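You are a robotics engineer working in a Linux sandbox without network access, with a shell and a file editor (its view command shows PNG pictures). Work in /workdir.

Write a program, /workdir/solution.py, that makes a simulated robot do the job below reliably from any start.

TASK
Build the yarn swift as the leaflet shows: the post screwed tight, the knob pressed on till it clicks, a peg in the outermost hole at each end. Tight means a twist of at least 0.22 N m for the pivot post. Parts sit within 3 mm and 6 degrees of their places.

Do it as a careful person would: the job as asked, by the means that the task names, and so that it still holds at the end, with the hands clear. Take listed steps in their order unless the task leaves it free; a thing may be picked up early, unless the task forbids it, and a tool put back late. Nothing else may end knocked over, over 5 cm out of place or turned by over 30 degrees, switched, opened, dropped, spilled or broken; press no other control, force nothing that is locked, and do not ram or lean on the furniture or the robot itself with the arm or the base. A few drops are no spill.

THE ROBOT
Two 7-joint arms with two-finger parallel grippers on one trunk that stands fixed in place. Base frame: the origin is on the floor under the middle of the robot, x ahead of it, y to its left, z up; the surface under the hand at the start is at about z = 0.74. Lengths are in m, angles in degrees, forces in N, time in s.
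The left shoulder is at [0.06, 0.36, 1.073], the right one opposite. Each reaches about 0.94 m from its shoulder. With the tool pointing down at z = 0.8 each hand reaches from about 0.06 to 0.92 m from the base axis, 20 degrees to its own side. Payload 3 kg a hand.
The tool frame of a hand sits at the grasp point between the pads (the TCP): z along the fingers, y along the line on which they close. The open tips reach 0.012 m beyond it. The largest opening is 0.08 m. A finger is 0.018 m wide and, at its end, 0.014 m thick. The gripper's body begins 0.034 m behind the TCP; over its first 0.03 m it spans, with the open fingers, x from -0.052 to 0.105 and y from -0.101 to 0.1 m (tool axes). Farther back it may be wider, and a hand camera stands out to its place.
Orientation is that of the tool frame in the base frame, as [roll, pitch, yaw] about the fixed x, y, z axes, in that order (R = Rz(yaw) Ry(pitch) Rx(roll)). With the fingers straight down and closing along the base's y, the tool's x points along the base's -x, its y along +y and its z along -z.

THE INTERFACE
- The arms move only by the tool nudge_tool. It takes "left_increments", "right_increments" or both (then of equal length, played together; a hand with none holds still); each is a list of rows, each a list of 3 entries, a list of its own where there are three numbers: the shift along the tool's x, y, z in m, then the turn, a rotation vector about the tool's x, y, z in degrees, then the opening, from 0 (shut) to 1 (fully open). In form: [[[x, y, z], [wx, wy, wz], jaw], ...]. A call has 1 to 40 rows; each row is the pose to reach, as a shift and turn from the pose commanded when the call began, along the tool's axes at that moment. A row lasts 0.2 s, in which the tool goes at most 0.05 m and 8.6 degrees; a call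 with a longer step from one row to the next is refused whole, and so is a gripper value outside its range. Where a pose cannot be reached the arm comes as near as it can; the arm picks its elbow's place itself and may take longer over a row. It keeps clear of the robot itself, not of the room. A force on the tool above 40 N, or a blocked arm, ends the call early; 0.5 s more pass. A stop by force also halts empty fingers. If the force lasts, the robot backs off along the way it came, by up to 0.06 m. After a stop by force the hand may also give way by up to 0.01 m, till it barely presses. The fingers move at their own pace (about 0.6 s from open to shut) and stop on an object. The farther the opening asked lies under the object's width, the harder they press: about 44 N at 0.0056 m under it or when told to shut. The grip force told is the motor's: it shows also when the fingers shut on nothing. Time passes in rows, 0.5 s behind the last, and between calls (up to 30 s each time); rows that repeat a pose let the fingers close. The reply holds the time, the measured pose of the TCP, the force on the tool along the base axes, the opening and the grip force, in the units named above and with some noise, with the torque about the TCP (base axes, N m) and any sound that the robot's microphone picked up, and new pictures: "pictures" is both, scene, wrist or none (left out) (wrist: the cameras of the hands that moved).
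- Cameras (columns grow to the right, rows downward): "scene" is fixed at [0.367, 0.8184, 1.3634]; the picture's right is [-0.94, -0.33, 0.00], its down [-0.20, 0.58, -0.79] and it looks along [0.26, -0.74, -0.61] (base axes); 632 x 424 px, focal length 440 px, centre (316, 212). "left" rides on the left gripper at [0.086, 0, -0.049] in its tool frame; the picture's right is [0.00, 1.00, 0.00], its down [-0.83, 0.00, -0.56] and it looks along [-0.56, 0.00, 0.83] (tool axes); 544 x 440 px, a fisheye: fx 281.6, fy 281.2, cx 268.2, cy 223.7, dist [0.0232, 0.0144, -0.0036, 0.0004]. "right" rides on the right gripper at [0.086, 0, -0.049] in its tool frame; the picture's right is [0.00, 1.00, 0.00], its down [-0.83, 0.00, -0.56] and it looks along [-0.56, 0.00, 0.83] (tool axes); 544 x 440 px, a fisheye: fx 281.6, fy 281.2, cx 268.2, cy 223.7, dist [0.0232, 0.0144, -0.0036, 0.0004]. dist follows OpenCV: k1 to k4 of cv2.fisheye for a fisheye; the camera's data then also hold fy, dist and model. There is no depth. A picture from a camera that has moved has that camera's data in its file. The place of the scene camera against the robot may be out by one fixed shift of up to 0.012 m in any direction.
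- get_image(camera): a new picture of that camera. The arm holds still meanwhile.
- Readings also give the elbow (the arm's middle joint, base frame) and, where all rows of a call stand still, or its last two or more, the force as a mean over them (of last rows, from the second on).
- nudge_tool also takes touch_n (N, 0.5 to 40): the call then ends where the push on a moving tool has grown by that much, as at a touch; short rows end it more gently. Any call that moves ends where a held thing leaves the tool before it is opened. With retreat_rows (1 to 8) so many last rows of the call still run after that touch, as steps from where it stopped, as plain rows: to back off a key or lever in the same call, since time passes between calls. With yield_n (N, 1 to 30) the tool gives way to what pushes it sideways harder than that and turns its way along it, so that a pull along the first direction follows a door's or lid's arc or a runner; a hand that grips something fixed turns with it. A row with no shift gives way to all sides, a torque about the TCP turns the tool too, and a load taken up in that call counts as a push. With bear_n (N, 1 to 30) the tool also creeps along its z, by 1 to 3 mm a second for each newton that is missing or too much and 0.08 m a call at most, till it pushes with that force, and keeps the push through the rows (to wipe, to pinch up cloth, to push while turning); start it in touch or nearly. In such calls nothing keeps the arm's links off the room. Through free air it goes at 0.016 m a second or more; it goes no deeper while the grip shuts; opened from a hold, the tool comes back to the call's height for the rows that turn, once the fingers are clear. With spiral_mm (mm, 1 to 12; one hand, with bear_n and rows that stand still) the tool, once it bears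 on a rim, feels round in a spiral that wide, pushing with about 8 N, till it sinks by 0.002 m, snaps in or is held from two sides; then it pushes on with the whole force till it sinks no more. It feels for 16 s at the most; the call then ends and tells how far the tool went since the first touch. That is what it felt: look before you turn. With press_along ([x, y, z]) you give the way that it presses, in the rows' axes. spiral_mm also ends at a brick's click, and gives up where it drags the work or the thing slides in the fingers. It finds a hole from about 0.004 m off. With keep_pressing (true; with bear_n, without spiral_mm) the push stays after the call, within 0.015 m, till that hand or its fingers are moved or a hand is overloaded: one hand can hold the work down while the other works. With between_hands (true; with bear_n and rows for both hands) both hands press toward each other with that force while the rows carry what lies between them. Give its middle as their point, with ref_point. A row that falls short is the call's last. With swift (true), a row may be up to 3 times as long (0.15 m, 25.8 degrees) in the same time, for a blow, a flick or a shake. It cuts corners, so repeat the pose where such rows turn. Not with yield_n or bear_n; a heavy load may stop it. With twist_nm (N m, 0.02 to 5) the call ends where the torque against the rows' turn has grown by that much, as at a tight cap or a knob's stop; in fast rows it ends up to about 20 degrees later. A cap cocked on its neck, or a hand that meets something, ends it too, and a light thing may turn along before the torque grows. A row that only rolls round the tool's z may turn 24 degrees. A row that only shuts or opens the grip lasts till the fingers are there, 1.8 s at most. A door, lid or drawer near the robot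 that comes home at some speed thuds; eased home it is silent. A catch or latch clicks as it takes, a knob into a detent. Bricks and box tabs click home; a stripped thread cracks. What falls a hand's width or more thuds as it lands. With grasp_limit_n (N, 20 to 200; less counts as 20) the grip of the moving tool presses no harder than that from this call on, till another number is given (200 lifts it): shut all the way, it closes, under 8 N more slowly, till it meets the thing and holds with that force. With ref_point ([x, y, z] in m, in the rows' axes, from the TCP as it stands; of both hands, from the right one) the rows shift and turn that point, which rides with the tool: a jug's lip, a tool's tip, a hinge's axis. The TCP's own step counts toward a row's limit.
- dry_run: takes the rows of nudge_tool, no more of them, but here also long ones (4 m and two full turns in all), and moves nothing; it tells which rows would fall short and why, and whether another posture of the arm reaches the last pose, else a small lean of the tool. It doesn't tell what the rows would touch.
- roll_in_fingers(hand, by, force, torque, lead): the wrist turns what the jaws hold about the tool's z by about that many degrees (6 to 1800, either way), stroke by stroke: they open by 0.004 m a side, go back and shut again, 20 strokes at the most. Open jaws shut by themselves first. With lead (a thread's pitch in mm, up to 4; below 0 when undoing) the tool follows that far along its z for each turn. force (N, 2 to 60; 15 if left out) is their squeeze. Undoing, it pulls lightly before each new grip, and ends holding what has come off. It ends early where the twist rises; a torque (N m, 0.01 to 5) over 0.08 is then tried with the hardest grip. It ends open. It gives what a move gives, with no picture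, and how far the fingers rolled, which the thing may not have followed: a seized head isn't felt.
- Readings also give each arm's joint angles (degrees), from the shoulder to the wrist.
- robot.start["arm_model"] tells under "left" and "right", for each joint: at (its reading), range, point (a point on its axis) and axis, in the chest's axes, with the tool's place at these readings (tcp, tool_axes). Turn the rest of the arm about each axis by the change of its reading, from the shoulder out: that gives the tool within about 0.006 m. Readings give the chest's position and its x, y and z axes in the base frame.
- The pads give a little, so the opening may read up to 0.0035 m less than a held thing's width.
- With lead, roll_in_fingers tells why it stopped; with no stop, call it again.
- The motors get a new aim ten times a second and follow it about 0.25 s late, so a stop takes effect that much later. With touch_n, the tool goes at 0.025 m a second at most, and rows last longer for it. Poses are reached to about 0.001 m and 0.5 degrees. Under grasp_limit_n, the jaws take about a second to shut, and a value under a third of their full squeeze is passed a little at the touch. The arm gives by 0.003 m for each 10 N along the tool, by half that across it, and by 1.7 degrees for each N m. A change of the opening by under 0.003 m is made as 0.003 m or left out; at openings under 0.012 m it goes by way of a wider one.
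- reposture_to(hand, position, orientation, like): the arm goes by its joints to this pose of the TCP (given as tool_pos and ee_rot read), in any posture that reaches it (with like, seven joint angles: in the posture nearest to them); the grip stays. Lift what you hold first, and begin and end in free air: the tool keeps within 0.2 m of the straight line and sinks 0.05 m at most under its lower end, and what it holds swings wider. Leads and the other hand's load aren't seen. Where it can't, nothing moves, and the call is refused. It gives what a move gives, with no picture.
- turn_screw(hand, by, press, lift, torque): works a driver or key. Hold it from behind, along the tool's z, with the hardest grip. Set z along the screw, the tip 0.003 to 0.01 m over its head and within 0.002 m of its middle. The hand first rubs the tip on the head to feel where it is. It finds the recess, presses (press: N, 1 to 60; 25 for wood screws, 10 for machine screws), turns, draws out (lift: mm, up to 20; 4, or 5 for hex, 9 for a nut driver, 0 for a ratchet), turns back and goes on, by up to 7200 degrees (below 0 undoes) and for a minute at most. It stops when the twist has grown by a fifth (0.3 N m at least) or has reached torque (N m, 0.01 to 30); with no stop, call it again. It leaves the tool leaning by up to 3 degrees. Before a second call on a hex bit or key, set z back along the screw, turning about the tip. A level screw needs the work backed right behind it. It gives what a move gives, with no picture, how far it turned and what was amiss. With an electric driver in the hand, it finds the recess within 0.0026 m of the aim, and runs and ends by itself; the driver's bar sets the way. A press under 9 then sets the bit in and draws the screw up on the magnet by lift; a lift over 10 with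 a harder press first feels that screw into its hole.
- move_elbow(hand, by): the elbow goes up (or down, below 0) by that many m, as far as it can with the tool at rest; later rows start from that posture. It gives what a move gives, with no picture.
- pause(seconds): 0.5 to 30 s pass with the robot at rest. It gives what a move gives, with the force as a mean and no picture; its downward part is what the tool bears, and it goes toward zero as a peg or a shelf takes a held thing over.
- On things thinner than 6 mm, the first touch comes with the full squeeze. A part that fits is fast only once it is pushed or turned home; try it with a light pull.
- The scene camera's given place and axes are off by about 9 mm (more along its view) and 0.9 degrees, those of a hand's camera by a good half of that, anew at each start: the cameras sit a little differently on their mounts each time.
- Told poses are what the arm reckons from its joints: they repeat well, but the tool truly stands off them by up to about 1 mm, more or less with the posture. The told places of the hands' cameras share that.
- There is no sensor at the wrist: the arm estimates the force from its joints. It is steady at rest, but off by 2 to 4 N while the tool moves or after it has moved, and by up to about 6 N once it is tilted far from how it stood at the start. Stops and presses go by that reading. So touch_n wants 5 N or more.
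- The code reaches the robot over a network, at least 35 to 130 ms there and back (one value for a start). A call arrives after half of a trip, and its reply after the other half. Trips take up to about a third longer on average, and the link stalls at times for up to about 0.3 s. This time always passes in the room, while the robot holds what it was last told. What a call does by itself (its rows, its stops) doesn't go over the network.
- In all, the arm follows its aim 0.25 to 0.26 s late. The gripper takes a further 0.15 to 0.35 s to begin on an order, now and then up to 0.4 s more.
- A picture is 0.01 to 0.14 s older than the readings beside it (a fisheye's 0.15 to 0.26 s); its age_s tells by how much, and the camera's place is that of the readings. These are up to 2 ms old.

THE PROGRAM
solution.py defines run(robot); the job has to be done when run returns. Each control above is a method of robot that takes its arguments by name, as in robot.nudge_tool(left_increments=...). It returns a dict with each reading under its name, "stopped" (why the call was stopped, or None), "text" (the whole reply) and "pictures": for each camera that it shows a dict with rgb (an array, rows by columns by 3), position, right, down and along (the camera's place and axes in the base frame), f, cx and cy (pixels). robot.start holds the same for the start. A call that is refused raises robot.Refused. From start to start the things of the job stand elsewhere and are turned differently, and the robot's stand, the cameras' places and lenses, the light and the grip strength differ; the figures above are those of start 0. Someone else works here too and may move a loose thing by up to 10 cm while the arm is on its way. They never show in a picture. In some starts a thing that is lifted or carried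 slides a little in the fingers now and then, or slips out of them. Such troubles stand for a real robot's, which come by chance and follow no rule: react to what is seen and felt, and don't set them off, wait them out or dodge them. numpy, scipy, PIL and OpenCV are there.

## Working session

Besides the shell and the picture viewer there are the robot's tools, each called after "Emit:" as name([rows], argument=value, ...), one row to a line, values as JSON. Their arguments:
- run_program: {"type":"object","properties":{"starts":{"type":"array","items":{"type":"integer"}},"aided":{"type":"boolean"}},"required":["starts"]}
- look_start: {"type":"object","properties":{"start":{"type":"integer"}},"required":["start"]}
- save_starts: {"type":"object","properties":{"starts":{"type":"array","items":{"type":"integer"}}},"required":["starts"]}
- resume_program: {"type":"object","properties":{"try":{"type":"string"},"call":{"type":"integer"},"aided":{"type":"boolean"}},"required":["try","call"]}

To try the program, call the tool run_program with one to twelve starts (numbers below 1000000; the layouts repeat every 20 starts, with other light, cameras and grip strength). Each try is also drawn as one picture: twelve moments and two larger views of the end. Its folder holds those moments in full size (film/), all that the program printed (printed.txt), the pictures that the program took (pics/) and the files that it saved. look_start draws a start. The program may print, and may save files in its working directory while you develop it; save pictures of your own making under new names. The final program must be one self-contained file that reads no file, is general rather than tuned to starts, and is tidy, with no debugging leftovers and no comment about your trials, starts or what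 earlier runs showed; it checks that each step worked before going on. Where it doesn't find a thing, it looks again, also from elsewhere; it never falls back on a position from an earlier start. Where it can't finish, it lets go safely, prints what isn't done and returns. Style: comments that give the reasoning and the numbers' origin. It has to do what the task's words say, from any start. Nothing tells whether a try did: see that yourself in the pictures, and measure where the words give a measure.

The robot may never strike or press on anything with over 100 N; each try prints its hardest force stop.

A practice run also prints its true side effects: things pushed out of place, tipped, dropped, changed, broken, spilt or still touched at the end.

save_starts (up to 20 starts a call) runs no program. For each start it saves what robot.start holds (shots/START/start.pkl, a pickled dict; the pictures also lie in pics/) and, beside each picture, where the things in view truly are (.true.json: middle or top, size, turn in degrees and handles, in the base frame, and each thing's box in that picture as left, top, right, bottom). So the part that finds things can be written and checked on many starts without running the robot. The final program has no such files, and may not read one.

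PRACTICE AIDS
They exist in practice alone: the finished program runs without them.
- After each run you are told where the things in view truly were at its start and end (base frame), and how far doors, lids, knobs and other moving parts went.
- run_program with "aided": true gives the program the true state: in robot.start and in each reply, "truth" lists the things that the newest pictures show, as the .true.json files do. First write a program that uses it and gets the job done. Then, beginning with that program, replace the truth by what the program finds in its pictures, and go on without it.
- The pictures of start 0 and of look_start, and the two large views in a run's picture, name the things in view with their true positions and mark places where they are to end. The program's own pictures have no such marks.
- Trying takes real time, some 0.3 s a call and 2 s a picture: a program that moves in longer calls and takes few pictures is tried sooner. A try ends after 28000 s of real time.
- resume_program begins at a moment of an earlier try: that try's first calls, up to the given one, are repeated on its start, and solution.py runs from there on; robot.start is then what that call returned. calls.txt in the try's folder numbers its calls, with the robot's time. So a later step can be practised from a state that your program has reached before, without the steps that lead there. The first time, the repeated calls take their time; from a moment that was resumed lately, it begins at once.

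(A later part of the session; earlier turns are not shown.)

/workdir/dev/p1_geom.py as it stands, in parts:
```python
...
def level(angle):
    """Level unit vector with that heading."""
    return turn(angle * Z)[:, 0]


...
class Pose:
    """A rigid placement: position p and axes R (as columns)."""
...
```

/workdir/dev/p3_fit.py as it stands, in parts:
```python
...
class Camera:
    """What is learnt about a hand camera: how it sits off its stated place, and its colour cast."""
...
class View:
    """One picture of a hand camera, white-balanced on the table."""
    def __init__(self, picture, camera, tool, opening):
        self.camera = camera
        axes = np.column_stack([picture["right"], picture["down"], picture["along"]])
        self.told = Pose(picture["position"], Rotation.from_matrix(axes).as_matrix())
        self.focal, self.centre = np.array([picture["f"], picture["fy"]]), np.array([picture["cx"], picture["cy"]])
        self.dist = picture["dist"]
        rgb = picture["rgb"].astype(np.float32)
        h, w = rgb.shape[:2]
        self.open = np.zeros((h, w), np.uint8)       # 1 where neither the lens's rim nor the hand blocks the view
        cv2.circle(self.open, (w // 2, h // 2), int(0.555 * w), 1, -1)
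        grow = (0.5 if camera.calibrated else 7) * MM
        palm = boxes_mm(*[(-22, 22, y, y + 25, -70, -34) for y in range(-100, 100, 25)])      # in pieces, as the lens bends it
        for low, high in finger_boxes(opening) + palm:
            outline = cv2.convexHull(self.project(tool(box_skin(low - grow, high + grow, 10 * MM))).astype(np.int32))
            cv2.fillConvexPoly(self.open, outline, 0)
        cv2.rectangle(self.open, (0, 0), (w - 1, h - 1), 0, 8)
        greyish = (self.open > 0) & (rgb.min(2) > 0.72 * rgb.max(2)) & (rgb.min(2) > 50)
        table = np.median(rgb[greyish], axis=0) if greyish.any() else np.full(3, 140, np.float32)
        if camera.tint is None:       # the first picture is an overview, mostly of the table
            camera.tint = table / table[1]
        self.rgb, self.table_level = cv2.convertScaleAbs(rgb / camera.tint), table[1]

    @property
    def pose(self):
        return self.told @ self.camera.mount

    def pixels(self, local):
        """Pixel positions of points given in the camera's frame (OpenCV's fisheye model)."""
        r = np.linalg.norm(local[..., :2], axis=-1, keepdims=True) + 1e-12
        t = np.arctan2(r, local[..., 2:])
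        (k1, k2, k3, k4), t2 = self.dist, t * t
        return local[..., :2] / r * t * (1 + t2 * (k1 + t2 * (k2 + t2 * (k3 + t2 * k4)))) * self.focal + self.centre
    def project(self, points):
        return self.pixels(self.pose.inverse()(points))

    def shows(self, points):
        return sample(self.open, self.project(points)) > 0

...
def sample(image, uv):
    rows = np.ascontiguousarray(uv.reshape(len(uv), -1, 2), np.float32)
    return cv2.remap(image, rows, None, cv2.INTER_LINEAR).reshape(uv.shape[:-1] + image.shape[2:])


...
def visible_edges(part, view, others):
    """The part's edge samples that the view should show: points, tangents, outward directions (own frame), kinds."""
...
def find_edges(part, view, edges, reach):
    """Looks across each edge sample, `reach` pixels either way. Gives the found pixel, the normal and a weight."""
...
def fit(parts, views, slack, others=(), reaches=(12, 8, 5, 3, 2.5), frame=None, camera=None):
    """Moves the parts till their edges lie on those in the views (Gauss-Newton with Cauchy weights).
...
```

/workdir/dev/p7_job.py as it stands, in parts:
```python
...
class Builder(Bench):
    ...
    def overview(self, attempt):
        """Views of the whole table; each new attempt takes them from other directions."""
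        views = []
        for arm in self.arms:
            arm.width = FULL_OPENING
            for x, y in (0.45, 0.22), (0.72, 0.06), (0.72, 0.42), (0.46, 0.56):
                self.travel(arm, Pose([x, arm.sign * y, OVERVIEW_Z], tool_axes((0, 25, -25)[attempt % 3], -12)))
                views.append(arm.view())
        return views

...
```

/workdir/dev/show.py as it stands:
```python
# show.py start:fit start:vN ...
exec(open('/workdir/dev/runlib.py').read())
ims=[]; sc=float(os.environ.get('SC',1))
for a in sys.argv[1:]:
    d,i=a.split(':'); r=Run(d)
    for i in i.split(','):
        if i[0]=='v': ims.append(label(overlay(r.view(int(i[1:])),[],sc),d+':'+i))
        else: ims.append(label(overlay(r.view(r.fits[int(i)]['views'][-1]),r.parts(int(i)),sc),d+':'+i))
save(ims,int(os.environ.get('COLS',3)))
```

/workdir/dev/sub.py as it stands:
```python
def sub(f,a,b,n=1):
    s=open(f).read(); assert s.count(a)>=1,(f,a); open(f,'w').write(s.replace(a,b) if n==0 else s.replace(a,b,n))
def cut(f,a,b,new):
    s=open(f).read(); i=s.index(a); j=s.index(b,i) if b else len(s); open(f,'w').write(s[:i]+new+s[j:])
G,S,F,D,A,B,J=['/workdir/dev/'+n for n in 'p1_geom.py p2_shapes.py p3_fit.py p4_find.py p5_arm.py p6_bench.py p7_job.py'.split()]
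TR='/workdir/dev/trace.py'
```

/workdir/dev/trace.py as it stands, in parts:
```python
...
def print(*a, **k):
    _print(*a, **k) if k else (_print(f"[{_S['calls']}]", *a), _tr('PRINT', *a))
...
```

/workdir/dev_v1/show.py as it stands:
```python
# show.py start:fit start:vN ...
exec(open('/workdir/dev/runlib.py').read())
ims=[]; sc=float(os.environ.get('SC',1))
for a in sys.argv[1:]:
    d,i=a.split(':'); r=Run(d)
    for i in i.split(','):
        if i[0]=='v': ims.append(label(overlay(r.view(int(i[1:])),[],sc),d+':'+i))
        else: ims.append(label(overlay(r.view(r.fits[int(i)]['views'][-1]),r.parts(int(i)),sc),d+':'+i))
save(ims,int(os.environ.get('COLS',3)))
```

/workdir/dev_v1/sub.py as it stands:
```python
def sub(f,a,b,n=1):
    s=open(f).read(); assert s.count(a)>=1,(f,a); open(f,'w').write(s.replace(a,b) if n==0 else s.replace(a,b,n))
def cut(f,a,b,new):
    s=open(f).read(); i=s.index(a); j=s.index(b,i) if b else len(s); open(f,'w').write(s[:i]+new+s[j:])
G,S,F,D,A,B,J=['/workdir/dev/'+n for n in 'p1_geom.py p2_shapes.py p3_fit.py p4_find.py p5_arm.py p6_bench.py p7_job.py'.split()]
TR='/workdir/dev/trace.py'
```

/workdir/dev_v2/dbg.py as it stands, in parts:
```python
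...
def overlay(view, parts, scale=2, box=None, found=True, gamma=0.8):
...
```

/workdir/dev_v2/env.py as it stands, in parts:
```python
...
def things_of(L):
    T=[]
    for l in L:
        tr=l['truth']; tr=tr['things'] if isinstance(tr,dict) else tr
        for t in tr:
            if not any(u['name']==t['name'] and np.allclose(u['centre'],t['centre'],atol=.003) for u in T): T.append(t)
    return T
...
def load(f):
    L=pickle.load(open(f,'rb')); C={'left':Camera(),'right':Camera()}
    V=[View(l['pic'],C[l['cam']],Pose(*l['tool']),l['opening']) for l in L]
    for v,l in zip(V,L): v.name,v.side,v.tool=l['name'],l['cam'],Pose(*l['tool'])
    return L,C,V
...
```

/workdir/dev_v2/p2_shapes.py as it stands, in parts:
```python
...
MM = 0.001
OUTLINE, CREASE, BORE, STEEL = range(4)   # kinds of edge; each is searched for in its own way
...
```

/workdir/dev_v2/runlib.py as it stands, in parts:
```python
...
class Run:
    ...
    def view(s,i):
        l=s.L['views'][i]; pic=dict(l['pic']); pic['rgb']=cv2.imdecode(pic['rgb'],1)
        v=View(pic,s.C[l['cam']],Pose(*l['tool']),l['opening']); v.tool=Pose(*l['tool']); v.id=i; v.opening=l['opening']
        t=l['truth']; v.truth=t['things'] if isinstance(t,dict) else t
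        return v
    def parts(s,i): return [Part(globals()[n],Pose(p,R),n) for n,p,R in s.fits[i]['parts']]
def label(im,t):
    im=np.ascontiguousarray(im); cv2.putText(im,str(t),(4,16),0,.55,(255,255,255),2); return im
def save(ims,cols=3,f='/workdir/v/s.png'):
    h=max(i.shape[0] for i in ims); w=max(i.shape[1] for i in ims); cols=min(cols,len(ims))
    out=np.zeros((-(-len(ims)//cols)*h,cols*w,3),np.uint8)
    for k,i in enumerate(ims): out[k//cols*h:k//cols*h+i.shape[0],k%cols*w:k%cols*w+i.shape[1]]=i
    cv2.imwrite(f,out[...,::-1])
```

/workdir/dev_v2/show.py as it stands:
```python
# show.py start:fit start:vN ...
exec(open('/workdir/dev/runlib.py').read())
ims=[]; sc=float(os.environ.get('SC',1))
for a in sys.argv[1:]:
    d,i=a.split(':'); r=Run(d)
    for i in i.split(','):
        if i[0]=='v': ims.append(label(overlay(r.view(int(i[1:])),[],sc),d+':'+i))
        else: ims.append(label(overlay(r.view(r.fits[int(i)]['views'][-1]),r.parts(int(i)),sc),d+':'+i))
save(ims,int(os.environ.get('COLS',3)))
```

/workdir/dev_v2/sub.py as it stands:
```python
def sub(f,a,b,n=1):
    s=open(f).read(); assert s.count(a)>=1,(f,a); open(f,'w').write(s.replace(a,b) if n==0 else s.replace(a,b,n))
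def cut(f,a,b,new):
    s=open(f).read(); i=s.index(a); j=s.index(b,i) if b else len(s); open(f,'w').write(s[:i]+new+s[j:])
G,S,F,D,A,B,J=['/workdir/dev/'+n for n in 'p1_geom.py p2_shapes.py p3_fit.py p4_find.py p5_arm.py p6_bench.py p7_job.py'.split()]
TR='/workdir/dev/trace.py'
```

```bash
cd /workdir; head -60 runs/027_start60/trace.txt | cut -c1-170 | awk 'NR<=16 || NR>=31'; python dev/show.py 027_start60:v0,v1,v4,v5
```

```text
[0 t0 c0] /workdir/runs/027_start60
[19 t29 c13] identify 
     STUD_BAR None
     CROSS_FOOT None
     UPPER_ARM [717. 469. 771.] y-9.0 up[0. 0.]
     LOWER_ARM [771. 394. 771.] y-9.0 up[0. 0.]
     KNOB None
     POST [924. 778. 743.] y0.0 up[0. 0.]
     COLLAR None
     PEG_TRAY [780. 388. 740.] y-9.0 up[0. 0.]
     PEG None
     PEG None
     PEG None
     PEG None
     ARM_TRAY [816. 382. 740.] y-9.0 up[0. 0.]
     LEAFLET [1155.   46.  740.] y0.0 up[0. 0.]
     ARM_TRAY [711. 394. 740.] y-9.0 up[0. 0.]
     LEAFLET [1155.   73.  740.] y0.0 up[0. 0.]
[50 t106 c26] fit#0 calibrate<g [19, 20, 21] 0.6 STUD_BAR [777.  246.1 767.4] y64.8 up[-2.1  0.7] 0.12 0.91 0.95 0.25
[50 t106 c26] fit#1 calibrate<g [13, 14, 15] 0.56 STUD_BAR [769.  242.4 760.6] y70.9 up[ 5.  -4.8] 0.36 0.54 0.89 0.50
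[50 t106 c62] identify 
     STUD_BAR None
     CROSS_FOOT [670.5 262.6 768.9] y-25.0 up[ 1.  -5.8]
     UPPER_ARM [716.9 402.  771.1] y-8.1 up[-0.1 -0.4]
     LOWER_ARM [726.9 469.8 770.9] y-8.0 up[ 0.1 -0.5]
     KNOB None
     POST [711.1 403.  762.6] y-97.0 up[-56.7   8.1]
     COLLAR None
     PEG_TRAY [779.8 389.5 739.2] y-8.1 up[-0.1  0.2]
     PEG None
     PEG None
     PEG None
     PEG None
     ARM_TRAY [717.5 398.3 738.7] y-8.2 up[0.2 0.2]
     LEAFLET [930.  37. 740.] y3.0 up[0. 0.]
[50 t106 c63] fit#2 calibrate<g [19, 20, 21] 0.79 CROSS_FOOT [667.3 264.4 773.8] y-25.1 up[ 1.  -6.2] 0.52 0.98 0.94 0.62
[50 t106 c63] fit#3 calibrate<g [13, 14, 15] 0.82 CROSS_FOOT [666.9 264.4 773.4] y-25.6 up[ 0.3 -6.6] 0.61 1.00 0.96 0.82
[50 t106 c95] identify 
     STUD_BAR None
     CROSS_FOOT [659.  267.8 765.8] y-25.0 up[ 1.2 -5.7]
     UPPER_ARM [716.6 402.1 767.6] y-8.1 up[-0.2 -1.3]
     LOWER_ARM [726.5 470.1 767.4] y-8.0 up[ 0.  -0.3]
     KNOB None
     POST None
     COLLAR None
     PEG_TRAY None
```

View /workdir/v/s.png

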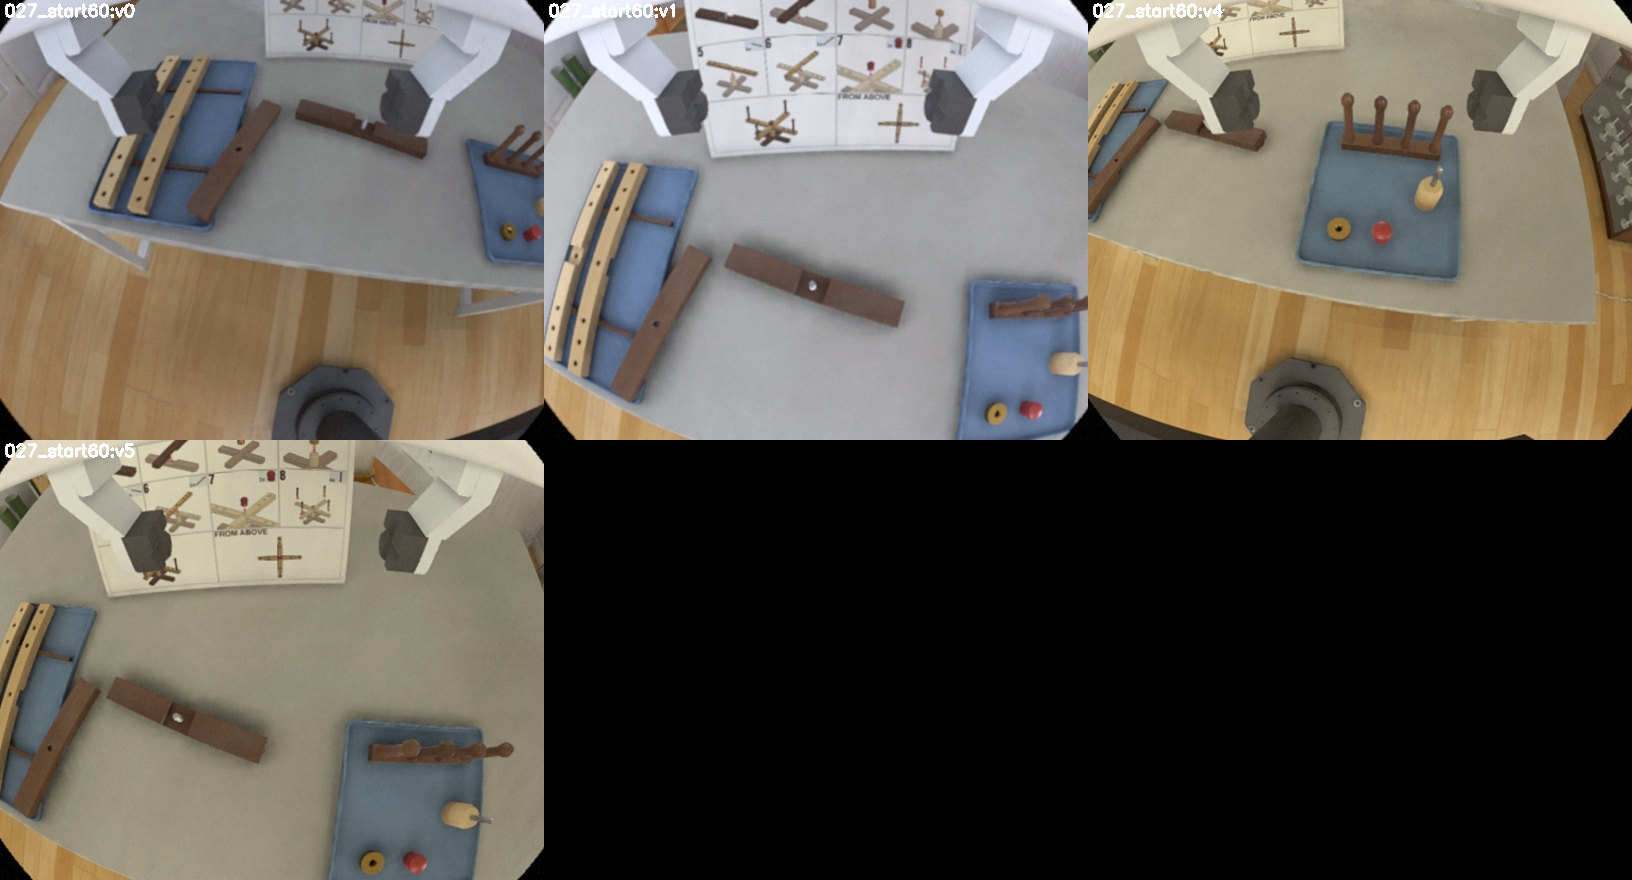

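```bash
cd /workdir; cat > dev/t21.py <<'E'
# white balance: raw table colour (bare table by truth) vs estimates
exec(open('/workdir/dev/runlib.py').read())
np.set_printoptions(precision=2)
lc=lambda c:np.array([np.log(c[0]/c[1]),np.log(c[1]/c[2])])
for d in sys.argv[1:]:
    L=pickle.load(open(d+'/log.pkl','rb')); T=things_of(L['views'][:8]); out=d[-2:]
    for i in 0,4:
        l=L['views'][i]; pic=dict(l['pic']); rgb=pic['rgb']=cv2.imdecode(pic['rgb'],1); c=Camera(); v=View(pic,c,Pose(*l['tool']),l['opening'])
        s=[t for t in T if t['name']=='studded foot bar'][0]
        P=np.array([[*s['centre'][:2],.74]])+np.array([level(s['yaw']+90)*a+level(s['yaw'])*b for a in(-.06,.06,.08) for b in np.arange(-.1,.11,.02)])
        l1=L['views'][i+1]; p1=dict(l1['pic']); p1['rgb']=cv2.imdecode(p1['rgb'],1); v1=View(p1,c,Pose(*l1['tool']),l1['opening'])
        P=P[v1.shows(P)]; t=np.median(sample(p1['rgb'],v1.project(P)),0)
        w=np.median(rgb[:130,:70].reshape(-1,3)[rgb[:130,:70].reshape(-1,3).sum(1)>np.percentile(rgb[:130,:70].sum(2),80)],0)
        out+=f" | table {lc(t)} lvl {t[1]:.0f} err {lc(c.tint)-lc(t)} lv {v.table_level:.0f} {v1.table_level:.0f} white {lc(w)-lc(t)}"
    print(out)
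E
python dev/t21.py runs/027_* runs/025_* | cut -c1-200
```

```text
60 | table [0.04 0.06] lvl 147 err [-0.    0.02] lv 111 147 white [0.19 0.31] | table [0.18 0.14] lvl 124 err [-0.03 -0.18] lv 106 125 white [0.22 0.33]
61 | table [-0.01  0.04] lvl 152 err [0.01 0.  ] lv 152 152 white [ 0.01 -0.  ] | table [0.01 0.04] lvl 182 err [ 0. -0.] lv 175 180 white [0.01 0.  ]
62 | table [-0.03  0.06] lvl 148 err [-0.01 -0.01] lv 167 152 white [0.02 0.  ] | table [-0.03  0.04] lvl 126 err [-0. -0.] lv 140 127 white [0.18 0.12]
63 | table [-0.02  0.04] lvl 173 err [-0.01  0.01] lv 138 184 white [0.17 0.2 ] | table [-0.03  0.04] lvl 114 err [ 0.01 -0.01] lv 122 117 white [0.02 0.01]
64 | table [0.01 0.09] lvl 126 err [-0.    0.01] lv 127 128 white [0.17 0.23] | table [0.01 0.09] lvl 133 err [ 0.01 -0.  ] lv 146 132 white [0.18 0.23]
65 | table [-0.03  0.05] lvl 130 err [-0.01 -0.  ] lv 131 132 white [0.15 0.1 ] | table [-0.04  0.1 ] lvl 112 err [ 0.   -0.01] lv 125 115 white [ 0.01 -0.02]
66 | table [0.   0.04] lvl 138 err [ 0. -0.] lv 102 139 white [0.24 0.2 ] | table [-0.01  0.06] lvl 148 err [ 0. -0.] lv 150 151 white [0.01 0.  ]
67 | table [0.03 0.12] lvl 148 err [ 0.01 -0.  ] lv 144 145 white [0.2  0.24] | table [0.04 0.13] lvl 153 err [0.01 0.01] lv 137 147 white [0.18 0.22]
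68 | table [0.07 0.14] lvl 156 err [ 0. -0.] lv 150 155 white [0.18 0.21] | table [0.05 0.14] lvl 125 err [ 0. -0.] lv 119 123 white [0.02 0.01]
73 | table [-0.01  0.07] lvl 135 err [-0.  0.] lv 102 141 white [0.23 0.31] | table [-0.01  0.06] lvl 151 err [0.01 0.01] lv 130 155 white [0.11 0.24]
75 | table [0.02 0.11] lvl 134 err [ 0.01 -0.  ] lv 140 135 white [ 0.01 -0.  ] | table [0.01 0.1 ] lvl 142 err [ 0.01 -0.01] lv 157 141 white [ 0.02 -0.01]
79 | table [-0.01  0.04] lvl 135 err [ 0. -0.] lv 134 134 white [0.13 0.14] | table [-0.01  0.03] lvl 141 err [0.01 0.01] lv 144 138 white [0.14 0.16]
43 | table [0.03 0.09] lvl 131 err [-0. -0.] lv 109 129 white [0.21 0.3 ] | table [-0.06  0.07] lvl 146 err [0.01 0.  ] lv 163 141 white [0.21 0.32]
44 | table [0.  0.1] lvl 110 err [-0.01 -0.  ] lv 124 112 white [0.17 0.22] | table [-0.02  0.08] lvl 128 err [ 0.01 -0.01] lv 148 126 white [0.18 0.22]
46 | table [0.04 0.08] lvl 136 err [0.01 0.01] lv 103 141 white [0.3  0.44] | table [0.05 0.11] lvl 118 err [ 0.01 -0.02] lv 138 121 white [0.26 0.2 ]
49 | table [-0.    0.05] lvl 156 err [-0.  0.] lv 124 160 white [0.27 0.34] | table [0.03 0.07] lvl 124 err [ 0.01 -0.  ] lv 117 122 white [0.2  0.24]
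50 | table [0.01 0.11] lvl 165 err [ 0.01 -0.01] lv 134 169 white [0.26 0.39] | table [0.04 0.07] lvl 148 err [0.02 0.01] lv 140 146 white [0.22 0.36]
51 | table [0.02 0.11] lvl 114 err [-0.   -0.02] lv 121 119 white [ 0.01 -0.  ] | table [0.   0.09] lvl 140 err [ 0.   -0.01] lv 165 143 white [0.04 0.02]
52 | table [0.01 0.12] lvl 137 err [-0. -0.] lv 148 143 white [0.09 0.16] | table [-0.02  0.12] lvl 108 err [0.02 0.01] lv 128 114 white [0.14 0.17]
53 | table [-0.01  0.05] lvl 166 err [-0.    0.01] lv 129 163 white [0.02 0.02] | table [0.02 0.07] lvl 124 err [0. 0.] lv 126 128 white [0.19 0.26]
54 | table [-0.03  0.08] lvl 123 err [-0.  0.] lv 136 123 white [0.17 0.27] | table [-0.03  0.07] lvl 133 err [0.01 0.01] lv 123 130 white [0.25 0.31]
55 | table [-0.02  0.07] lvl 126 err [-0.   -0.01] lv 143 138 white [0.19 0.27] | table [-0.08  0.04] lvl 144 err [ 0.   -0.01] lv 138 150 white [ 0.02 -0.02]
56 | table [0.01 0.1 ] lvl 142 err [0.   0.01] lv 113 143 white [0.2  0.32] | table [0.06 0.06] lvl 152 err [0.01 0.02] lv 114 149 white [0.21 0.34]
57 | table [0.06 0.14] lvl 138 err [-0.   -0.02] lv 146 140 white [0.1  0.27] | table [0.05 0.1 ] lvl 99 err [-0.    0.01] lv 125 102 white [0.05 0.07]
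```

```bash
cd /workdir; python - <<'E'
exec(open('/workdir/dev/sub.py').read())
cut(F,'        greyish = (self.open > 0)','    @property\n    def pose','''        if camera.tint is None:       # the first picture shows mostly the grey table and the white leaflet
            lit = rgb[(self.open > 0) & (rgb.min(2) > 40) & (rgb.max(2) < 250)]
            camera.tint = np.median(lit / lit[:, 1:2], axis=0)
        self.rgb = cv2.convertScaleAbs(rgb / camera.tint)
        grey = (self.open > 0) & (self.rgb.min(2) > np.maximum(50, 0.8 * self.rgb.max(2)))
        self.table_level = np.float32(np.median(self.rgb[grey, 1]) if grey.any() else 140)

''')
sub(J,'for x, y in (0.45, 0.22), (0.72, 0.06), (0.72, 0.42)','for x, y in (0.72, 0.06), (0.45, 0.22), (0.72, 0.42)')
E
sed -i 's/for i in 0,4:/for i in 1,5:/; s/L\[.views.\]\[i+1\]/L["views"][i]/; s/ white {lc(w)-lc(t)}//' dev/t21.py; python dev/t21.py runs/027_* runs/025_* runs/021_* | sed 's/table [^l]*//g' | paste - - | cut -c1-200; for d in runs/02[157]_*; do echo -n "${d: -2}: "; grep "calibrate<" $d/trace.txt | sed 's/.*\] \([0-9.]*\) [A-Z].*/\1/' | tr '\n' ' '; echo -n "| "; done; echo; grep -A12 -m1 "choose_grip" runs/027_start79/trace.txt | cut -c1-220; grep -B12 -m1 "choose_grip" runs/027_start79/trace.txt | tail -3 | cut -c1-220
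```

```text
60 | lvl 147 err [-0.01  0.01] lv 147 147 | lvl 124 err [0.01 0.  ] lv 122 122	61 | lvl 152 err [ 0. -0.] lv 152 152 | lvl 182 err [-0.01 -0.01] lv 180 180
62 | lvl 148 err [-0. -0.] lv 153 153 | lvl 126 err [-0.  0.] lv 127 127	63 | lvl 173 err [-0.    0.01] lv 185 185 | lvl 114 err [ 0. -0.] lv 118 118
64 | lvl 126 err [-0.01  0.  ] lv 128 128 | lvl 133 err [ 0. -0.] lv 133 133	65 | lvl 130 err [-0.01 -0.  ] lv 132 132 | lvl 112 err [ 0.   -0.01] lv 115 115
66 | lvl 138 err [ 0.   -0.01] lv 140 140 | lvl 148 err [ 0. -0.] lv 152 152	67 | lvl 148 err [ 0.01 -0.01] lv 146 146 | lvl 153 err [-0.  0.] lv 149 149
68 | lvl 156 err [ 0.   -0.01] lv 158 158 | lvl 125 err [-0.   -0.01] lv 124 124	73 | lvl 135 err [ 0. -0.] lv 141 141 | lvl 151 err [-0. -0.] lv 155 155
75 | lvl 134 err [ 0. -0.] lv 135 135 | lvl 142 err [ 0.01 -0.  ] lv 141 141	79 | lvl 135 err [ 0. -0.] lv 134 134 | lvl 141 err [0.01 0.01] lv 138 138
43 | lvl 131 err [0.01 0.  ] lv 129 129 | lvl 146 err [-0.  0.] lv 141 141	44 | lvl 110 err [-0.01 -0.01] lv 112 112 | lvl 128 err [-0.   -0.01] lv 126 126
46 | lvl 136 err [ 0.   -0.01] lv 141 141 | lvl 118 err [ 0.   -0.01] lv 121 121	49 | lvl 156 err [-0.   -0.01] lv 160 160 | lvl 124 err [-0. -0.] lv 122 122
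50 | lvl 165 err [ 0.01 -0.01] lv 169 169 | lvl 148 err [0. 0.] lv 146 146	51 | lvl 114 err [-0.01 -0.02] lv 119 119 | lvl 140 err [-0.01 -0.01] lv 143 143
52 | lvl 137 err [-0.  0.] lv 145 145 | lvl 108 err [0.01 0.  ] lv 114 114	53 | lvl 166 err [-0.01 -0.01] lv 163 163 | lvl 124 err [-0.   -0.01] lv 128 128
54 | lvl 123 err [-0.01  0.  ] lv 123 123 | lvl 133 err [-0. -0.] lv 130 130	55 | lvl 126 err [-0.   -0.01] lv 138 138 | lvl 144 err [ 0.01 -0.  ] lv 150 150
56 | lvl 142 err [-0.  0.] lv 143 143 | lvl 152 err [-0.    0.01] lv 150 150	57 | lvl 138 err [-0.   -0.02] lv 141 141 | lvl 99 err [-0.01  0.  ] lv 102 102
40 | lvl 109 err [ 0.01 -0.01] lv 110 110 | lvl 110 err [ 0.02 -0.01] lv 109 109	41 | lvl 150 err [-0.01  0.01] lv 152 152 | lvl 122 err [-0.  0.] lv 121 121
42 | lvl 127 err [ 0.   -0.02] lv 132 132 | lvl 118 err [ 0.01 -0.01] lv 120 120	44 | lvl 111 err [-0.01 -0.01] lv 113 113 | lvl 127 err [-0. -0.] lv 126 126
47 | lvl 167 err [-0.  0.] lv 168 168 | lvl 141 err [ 0.01 -0.01] lv 132 132	48 | lvl 128 err [ 0.   -0.01] lv 130 130 | lvl 157 err [-0. -0.] lv 156 156
49 | lvl 160 err [ 0. -0.] lv 166 166 | lvl 142 err [-0.    0.01] lv 139 139	50 | lvl 147 err [ 0.01 -0.02] lv 152 152 | lvl 130 err [-0.01 -0.  ] lv 129 129
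51 | lvl 114 err [-0.01 -0.01] lv 119 119 | lvl 139 err [-0.01 -0.01] lv 144 144	57 | lvl 138 err [-0.   -0.01] lv 141 141 | lvl 104 err [ 0.01 -0.02] lv 106 106
58 | lvl 145 err [-0.01 -0.01] lv 149 149 | lvl 151 err [ 0.   -0.01] lv 152 152	59 | lvl 138 err [ 0.   -0.01] lv 133 133 | lvl 175 err [ 0.   -0.01] lv 161 161
40: 0.84 0.82 0.88 0.86 | 41: 0.83 0.85 0.89 0.8 | 42: 0.92 0.76 0.94 0.87 | 44: 0.82 0.89 0.93 0.92 | 47: 0.79 0.87 0.93 0.88 | 48: 0.89 0.86 0.93 0.83 | 49: 0.92 0.86 0.91 0.9 | 50: 0.87 0.82 0.93 0.86 | 51: 0.86 0.75 0.95 0.92 | 57: 0.84 0.87 0.93 0.89 | 58: 0.43 0.61 0.88 0.9 | 59: 0.91 0.9 0.93 0.92 | 43: 0.89 0.81 0.93 0.88 | 44: 0.83 0.84 0.94 0.89 | 46: 0.94 0.81 0.96 0.88 | 49: 0.89 0.87 0.91 0.91 | 50: 0.87 0.76 0.93 0.87 | 51: 0.85 0.68 0.95 0.94 | 52: 0.88 0.88 0.94 0.91 | 53: 0.94 0.84 0.95 0.88 | 54: 0.85 0.84 0.94 0.87 | 55: 0.91 0.82 0.93 0.85 | 56: 0.88 0.86 0.93 0.89 | 57: 0.75 0.78 0.94 0.9 | 60: 0.6 0.56 0.79 0.82 | 61: 0.85 0.85 0.9 0.88 | 62: 0.85 0.88 0.94 0.91 | 63: 0.81 0.88 0.95 0.91 | 64: 0.88 0.84 0.94 0.93 | 65: 0.82 0.78 0.97 0.87 | 66: 0.9 0.84 0.94 0.82 | 67: 0.84 0.86 0.92 0.91 | 68: 0.9 0.86 0.94 0.83 | 73: 0.9 0.89 0.91 0.84 | 75: 0.85 0.8 0.93 0.87 | 79: 0.92 0.91 0.93 0.92 | 
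[50 t143 c64] choose_grip cross foot cost 0.7 left [36.  0. -5.] y180.0 up[0. 0.] use 0
[52 t148 c65] fit#5 pick<_pick_drop [22] True CROSS_FOOT [418.2 199.3 770.5] y-68.0 up[ 1.1 -3.5] 1.00
[54 t153 c65] reach_down err [-0. -0. -0.]
[55 t155 c65] grasp cross foot at [431.7 166.2 763.3] y112.1 up[-1.2  3.5] opening 35.9 grip [36.1  0.  -4.9] y-179.9 up[ 0.  -0.1] j [  2.7  23.3  18.9 146.3 -36.9  17.1 -11.7]
[58 t161 c65] fit#6 check_grip<g [23] False CROSS_FOOT [589.4  91.5 812.2] y-151.2 up[-0.1  0. ] 0.00
[58 t161 c65] PRINT crossing the foot bars: the cross foot does not show in the fingers
[68 t177 c67] sink short 1.9 lag 1.9 err [ 0.3 -0.4] [693.8  54.6 758. ] y88.9 up[0.  0.1] j [  5.   56.6  25.4  85.1 -30.4  45.3 -49. ] F [-2.6  1.5  4.6]
[88 t210 c72] identify 
     STUD_BAR [569.7 125.9 763.1] y-60.9 up[-0.4 -0.3]
     CROSS_FOOT [693.8  90.1 763.2] y-91.1 up[-2.3  0.3]
     UPPER_ARM [471.1 394.1 771. ] y23.4 up[-0.3  0.3]
     LOWER_ARM [424.1 567.8 757.3] y18.4 up[-0.2 -0.4]
     KNOB [ 554.8 -250.9  745.7] y3.1 up[0. 0.]
[44 t98 c64] calibrate [(array([ 0.5, -2.7, -1.4]), array([-0.1, -0. ,  0.1])), (array([-2.9,  0. , -6.1]), array([-0.4, -0. , -0. ]))]
[50 t143 c64] fit#4 settle<pick [20, 21] True CROSS_FOOT [418.2 199.1 770.5] y-67.9 up[ 1.1 -3.5] 0.98
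[50 t143 c64] choose_grip cross foot cost 0.7 left [36.  0. -5.] y180.0 up[0. 0.] use 0
```

```bash
cd /workdir; cat > dev/t22.py <<'E'
exec(open('/workdir/dev/runlib.py').read())
r=Run('027_start79'); v=r.view(23); p=r.parts(6)[0]; p0=p.pose
print([t for t in v.truth if 'cross' in t['name']])
ims=[label(overlay(v,[],1.4),'raw')]
s=fit([p],[v],(3,.7,3,1,5,1),reaches=(20,12,7,4,3),frame=v.tool); print(s,(p.pose.p-p0.p)*1000)
p.pose=p0; s=fit([p],[v],(3,.7,3,1,5,1),reaches=(5,4,3),frame=v.tool); print(s,(p.pose.p-p0.p)*1000)
ims.append(overlay(v,[p],1.4)); save(ims)
for x in -60,-30,0,30,60: print(x,[sample(v.rgb,v.project(p.pose([[x*MM,y*MM,0]])))[0] for y in(-22,-15,15,22)])
E
python dev/t22.py; cat dev/dbg.py | head -30
```

```text
[{'name': 'cross foot', 'centre': [0.589, 0.092, 0.801], 'size': [0.242, 0.036, 0.023], 'yaw': -151.0, 'tilt': 0, 'foot_top_z': [0.789, 0.813]}]
0.3181818181818182 [-0.5 -0.4  0.4]
0.3333333333333333 [-0.5 -0.4  0.4]
-60 [array([117, 117, 116], dtype=uint8), array([63, 47, 40], dtype=uint8), array([61, 47, 41], dtype=uint8), array([108, 106, 105], dtype=uint8)]
-30 [array([54, 41, 40], dtype=uint8), array([58, 41, 30], dtype=uint8), array([55, 39, 31], dtype=uint8), array([68, 53, 49], dtype=uint8)]
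0 [array([140, 140, 147], dtype=uint8), array([55, 39, 31], dtype=uint8), array([53, 39, 32], dtype=uint8), array([132, 133, 137], dtype=uint8)]
30 [array([105, 110, 125], dtype=uint8), array([142, 144, 160], dtype=uint8), array([68, 60, 61], dtype=uint8), array([53, 54, 58], dtype=uint8)]
60 [array([153, 154, 162], dtype=uint8), array([140, 140, 155], dtype=uint8), array([122, 117, 125], dtype=uint8), array([154, 154, 161], dtype=uint8)]
import pickle,sys,numpy as np,cv2
sys.path.insert(0,'/workdir/dev')
from mont import mont
np.set_printoptions(precision=4,suppress=True,linewidth=160)
def overlay(view, parts, scale=2, box=None, found=True, gamma=0.8):
    im=(255*(np.clip(view.rgb,0,255)/255.)**gamma).astype(np.uint8)
    if box is None: x0,y0,x1,y1=0,0,im.shape[1],im.shape[0]
    else: x0,y0,x1,y1=box
    im=cv2.copyMakeBorder(im,200,200,200,200,cv2.BORDER_CONSTANT)[y0+200:y1+200,x0+200:x1+200]
    im=cv2.resize(im,None,fx=scale,fy=scale,interpolation=cv2.INTER_CUBIC)
    for p in parts:
        e=visible_edges(p,view,parts)
        if not len(e[0]): continue
        uv=view.project(p.pose(e[0]))
        for q,k in zip(uv,e[3]):
            cv2.circle(im,tuple((((q-[x0,y0]+.5)*scale-.5)*16).astype(int).tolist()),20,[(0,255,0),(255,255,0),(255,0,255),(0,255,255)][k],-1,cv2.LINE_AA,4)
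    return np.ascontiguousarray(np.rot90(im,2))
def around(view,P,s):
    u=view.project(np.array(P)).astype(int); return (u[0]-s,u[1]-s,u[0]+s,u[1]+s)
def pstr(pose):
    return f"{pose.p*1000} yaw {heading(pose.R[:,0]):.2f} up {np.degrees(pose.R[:2,2])}"
def truth_part(t):
    n=t['name']; c=np.array(t['centre'],float)
    if n=='studded foot bar': return Part(STUD_BAR, flat([c[0],c[1],t['foot_top_z'][0]+0.023],t['yaw']))
    if n=='cross foot': return Part(CROSS_FOOT, flat(c+[0,0,0.0115],t['yaw']))
    if n=='notched arm': return Part(LOWER_ARM if t['tilt']<90 else UPPER_ARM, flat(c+[0,0,0.009],t['yaw']))
    s={'bearing collar':COLLAR,'pivot post':POST,'axle knob':KNOB,'yarn peg':PEG}.get(n)
    if s: return Part(s, flat([c[0],c[1],t['foot_top_z'][0]]))
```

View /workdir/v/s.png

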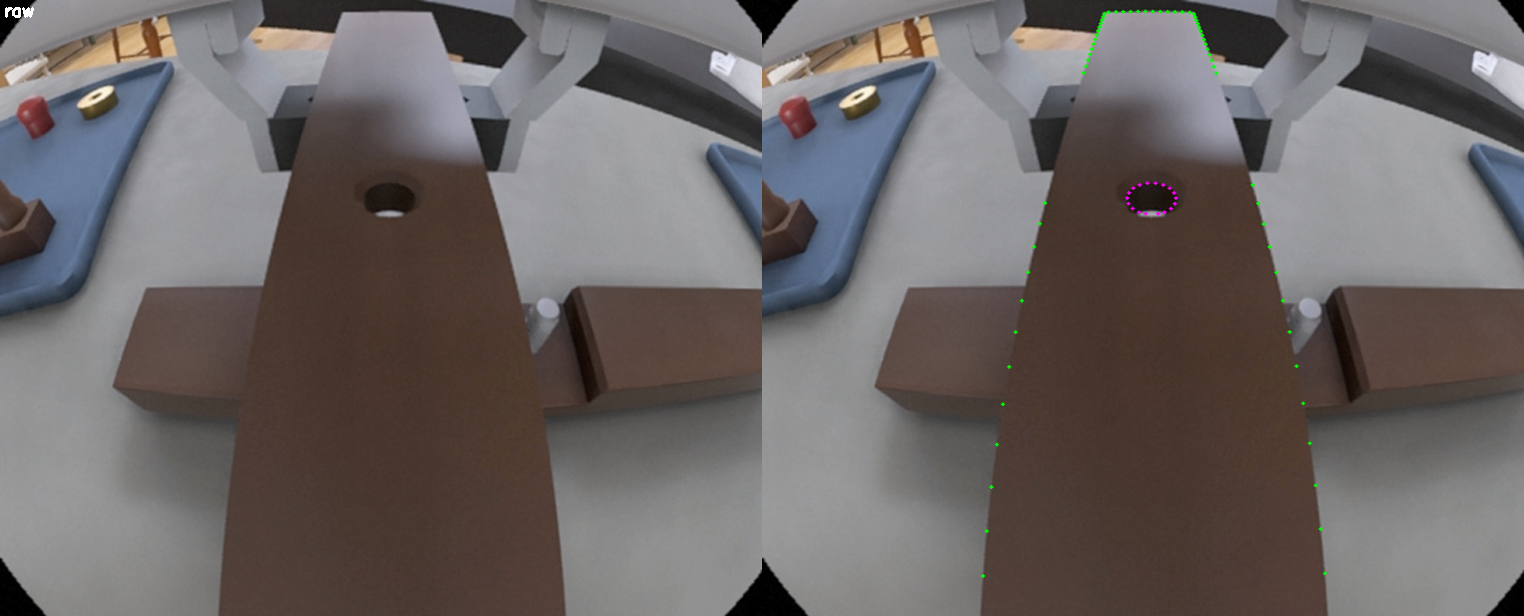

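```bash
cd /workdir; cat > dev/t23.py <<'E'
# support under different weightings, for logged fits and displaced negatives
exec(open('/workdir/dev/runlib.py').read())
np.set_printoptions(precision=2)
def sup(parts,views):
    N=np.zeros(3);D=np.zeros(3)
    for p in parts:
        for v in views:
            e=visible_edges(p,v,parts)
            if not len(e[0]): continue
            t,n,w=find_edges(p,v,e,3); uv=v.project(p.pose(e[0])); miss=np.sum((t-uv)*n,1)
            l=np.linalg.norm(v.project(p.pose(e[0]+MM*e[1]))-uv,axis=1); o=e[3]==OUTLINE; f=o&(w>.15)&(abs(miss)<1.5)
            for k,x in enumerate((0,.5,1)): N[k]+=(l**x)[f].sum(); D[k]+=(l**x)[o].sum()
    return N/np.maximum(D,1e-9)
S={}
for d in sys.argv[1:]:
    r=Run(d)
    for i,f in enumerate(r.fits):
        if f['who'][0] not in('check_grip','pick','sits'): continue
        P=r.parts(i); V=[r.view(k) for k in f['views']]
        S.setdefault((f['who'][0],P[0].name),[]).append(sup(P,V))
for k in sorted(S): a=np.array(S[k]); print(k,len(a),'min',a.min(0),'p10',np.percentile(a,10,0),'med',np.median(a,0))
E
python dev/t23.py runs/025_* runs/027_start79 runs/021_start4[0278]
```

```text
('check_grip', 'COLLAR') 18 min [0.83 0.84 0.84] p10 [0.9 0.9 0.9] med [1. 1. 1.]
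('check_grip', 'CROSS_FOOT') 23 min [0.21 0.3  0.38] p10 [0.25 0.37 0.47] med [0.96 0.97 0.97]
('check_grip', 'KNOB') 20 min [0.68 0.67 0.65] p10 [0.72 0.71 0.7 ] med [0.92 0.92 0.92]
('check_grip', 'LOWER_ARM') 16 min [0.67 0.71 0.75] p10 [0.77 0.84 0.85] med [0.94 0.92 0.91]
('check_grip', 'PEG') 56 min [0.87 0.87 0.86] p10 [0.91 0.91 0.89] med [0.95 0.95 0.95]
('check_grip', 'POST') 16 min [0.95 0.95 0.94] p10 [0.97 0.96 0.96] med [1. 1. 1.]
('check_grip', 'UPPER_ARM') 17 min [0.91 0.89 0.88] p10 [0.91 0.9  0.89] med [0.96 0.94 0.94]
('pick', 'COLLAR') 17 min [0.62 0.63 0.64] p10 [0.78 0.79 0.79] med [0.92 0.93 0.94]
('pick', 'CROSS_FOOT') 24 min [0. 0. 0.] p10 [0.99 0.99 0.99] med [1. 1. 1.]
('pick', 'KNOB') 15 min [0. 0. 0.] p10 [0.88 0.88 0.88] med [0.93 0.94 0.95]
('pick', 'LOWER_ARM') 16 min [0.9  0.87 0.84] p10 [0.91 0.91 0.89] med [0.99 0.99 0.99]
('pick', 'PEG') 62 min [0.02 0.02 0.01] p10 [0.56 0.58 0.6 ] med [0.81 0.82 0.83]
('pick', 'POST') 16 min [1. 1. 1.] p10 [1. 1. 1.] med [1. 1. 1.]
('pick', 'STUD_BAR') 6 min [0.86 0.84 0.82] p10 [0.9  0.88 0.86] med [0.95 0.96 0.96]
('pick', 'UPPER_ARM') 14 min [0.91 0.93 0.94] p10 [0.98 0.99 0.99] med [1. 1. 1.]
('sits', 'COLLAR') 14 min [0.88 0.87 0.87] p10 [0.89 0.89 0.89] med [0.9  0.89 0.89]
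('sits', 'CROSS_FOOT') 17 min [0.68 0.72 0.77] p10 [0.92 0.91 0.91] med [0.99 0.99 0.98]
('sits', 'KNOB') 28 min [0.86 0.86 0.86] p10 [0.87 0.89 0.89] med [0.93 0.94 0.94]
('sits', 'LOWER_ARM') 14 min [0.89 0.89 0.86] p10 [0.92 0.92 0.93] med [0.98 0.98 0.98]
('sits', 'PEG') 58 min [0.83 0.81 0.79] p10 [0.91 0.91 0.9 ] med [0.97 0.97 0.97]
('sits', 'POST') 16 min [0.97 0.98 0.98] p10 [0.99 0.99 1.  ] med [1. 1. 1.]
('sits', 'UPPER_ARM') 14 min [0.96 0.97 0.97] p10 [0.98 0.98 0.98] med [0.99 0.99 0.99]
```

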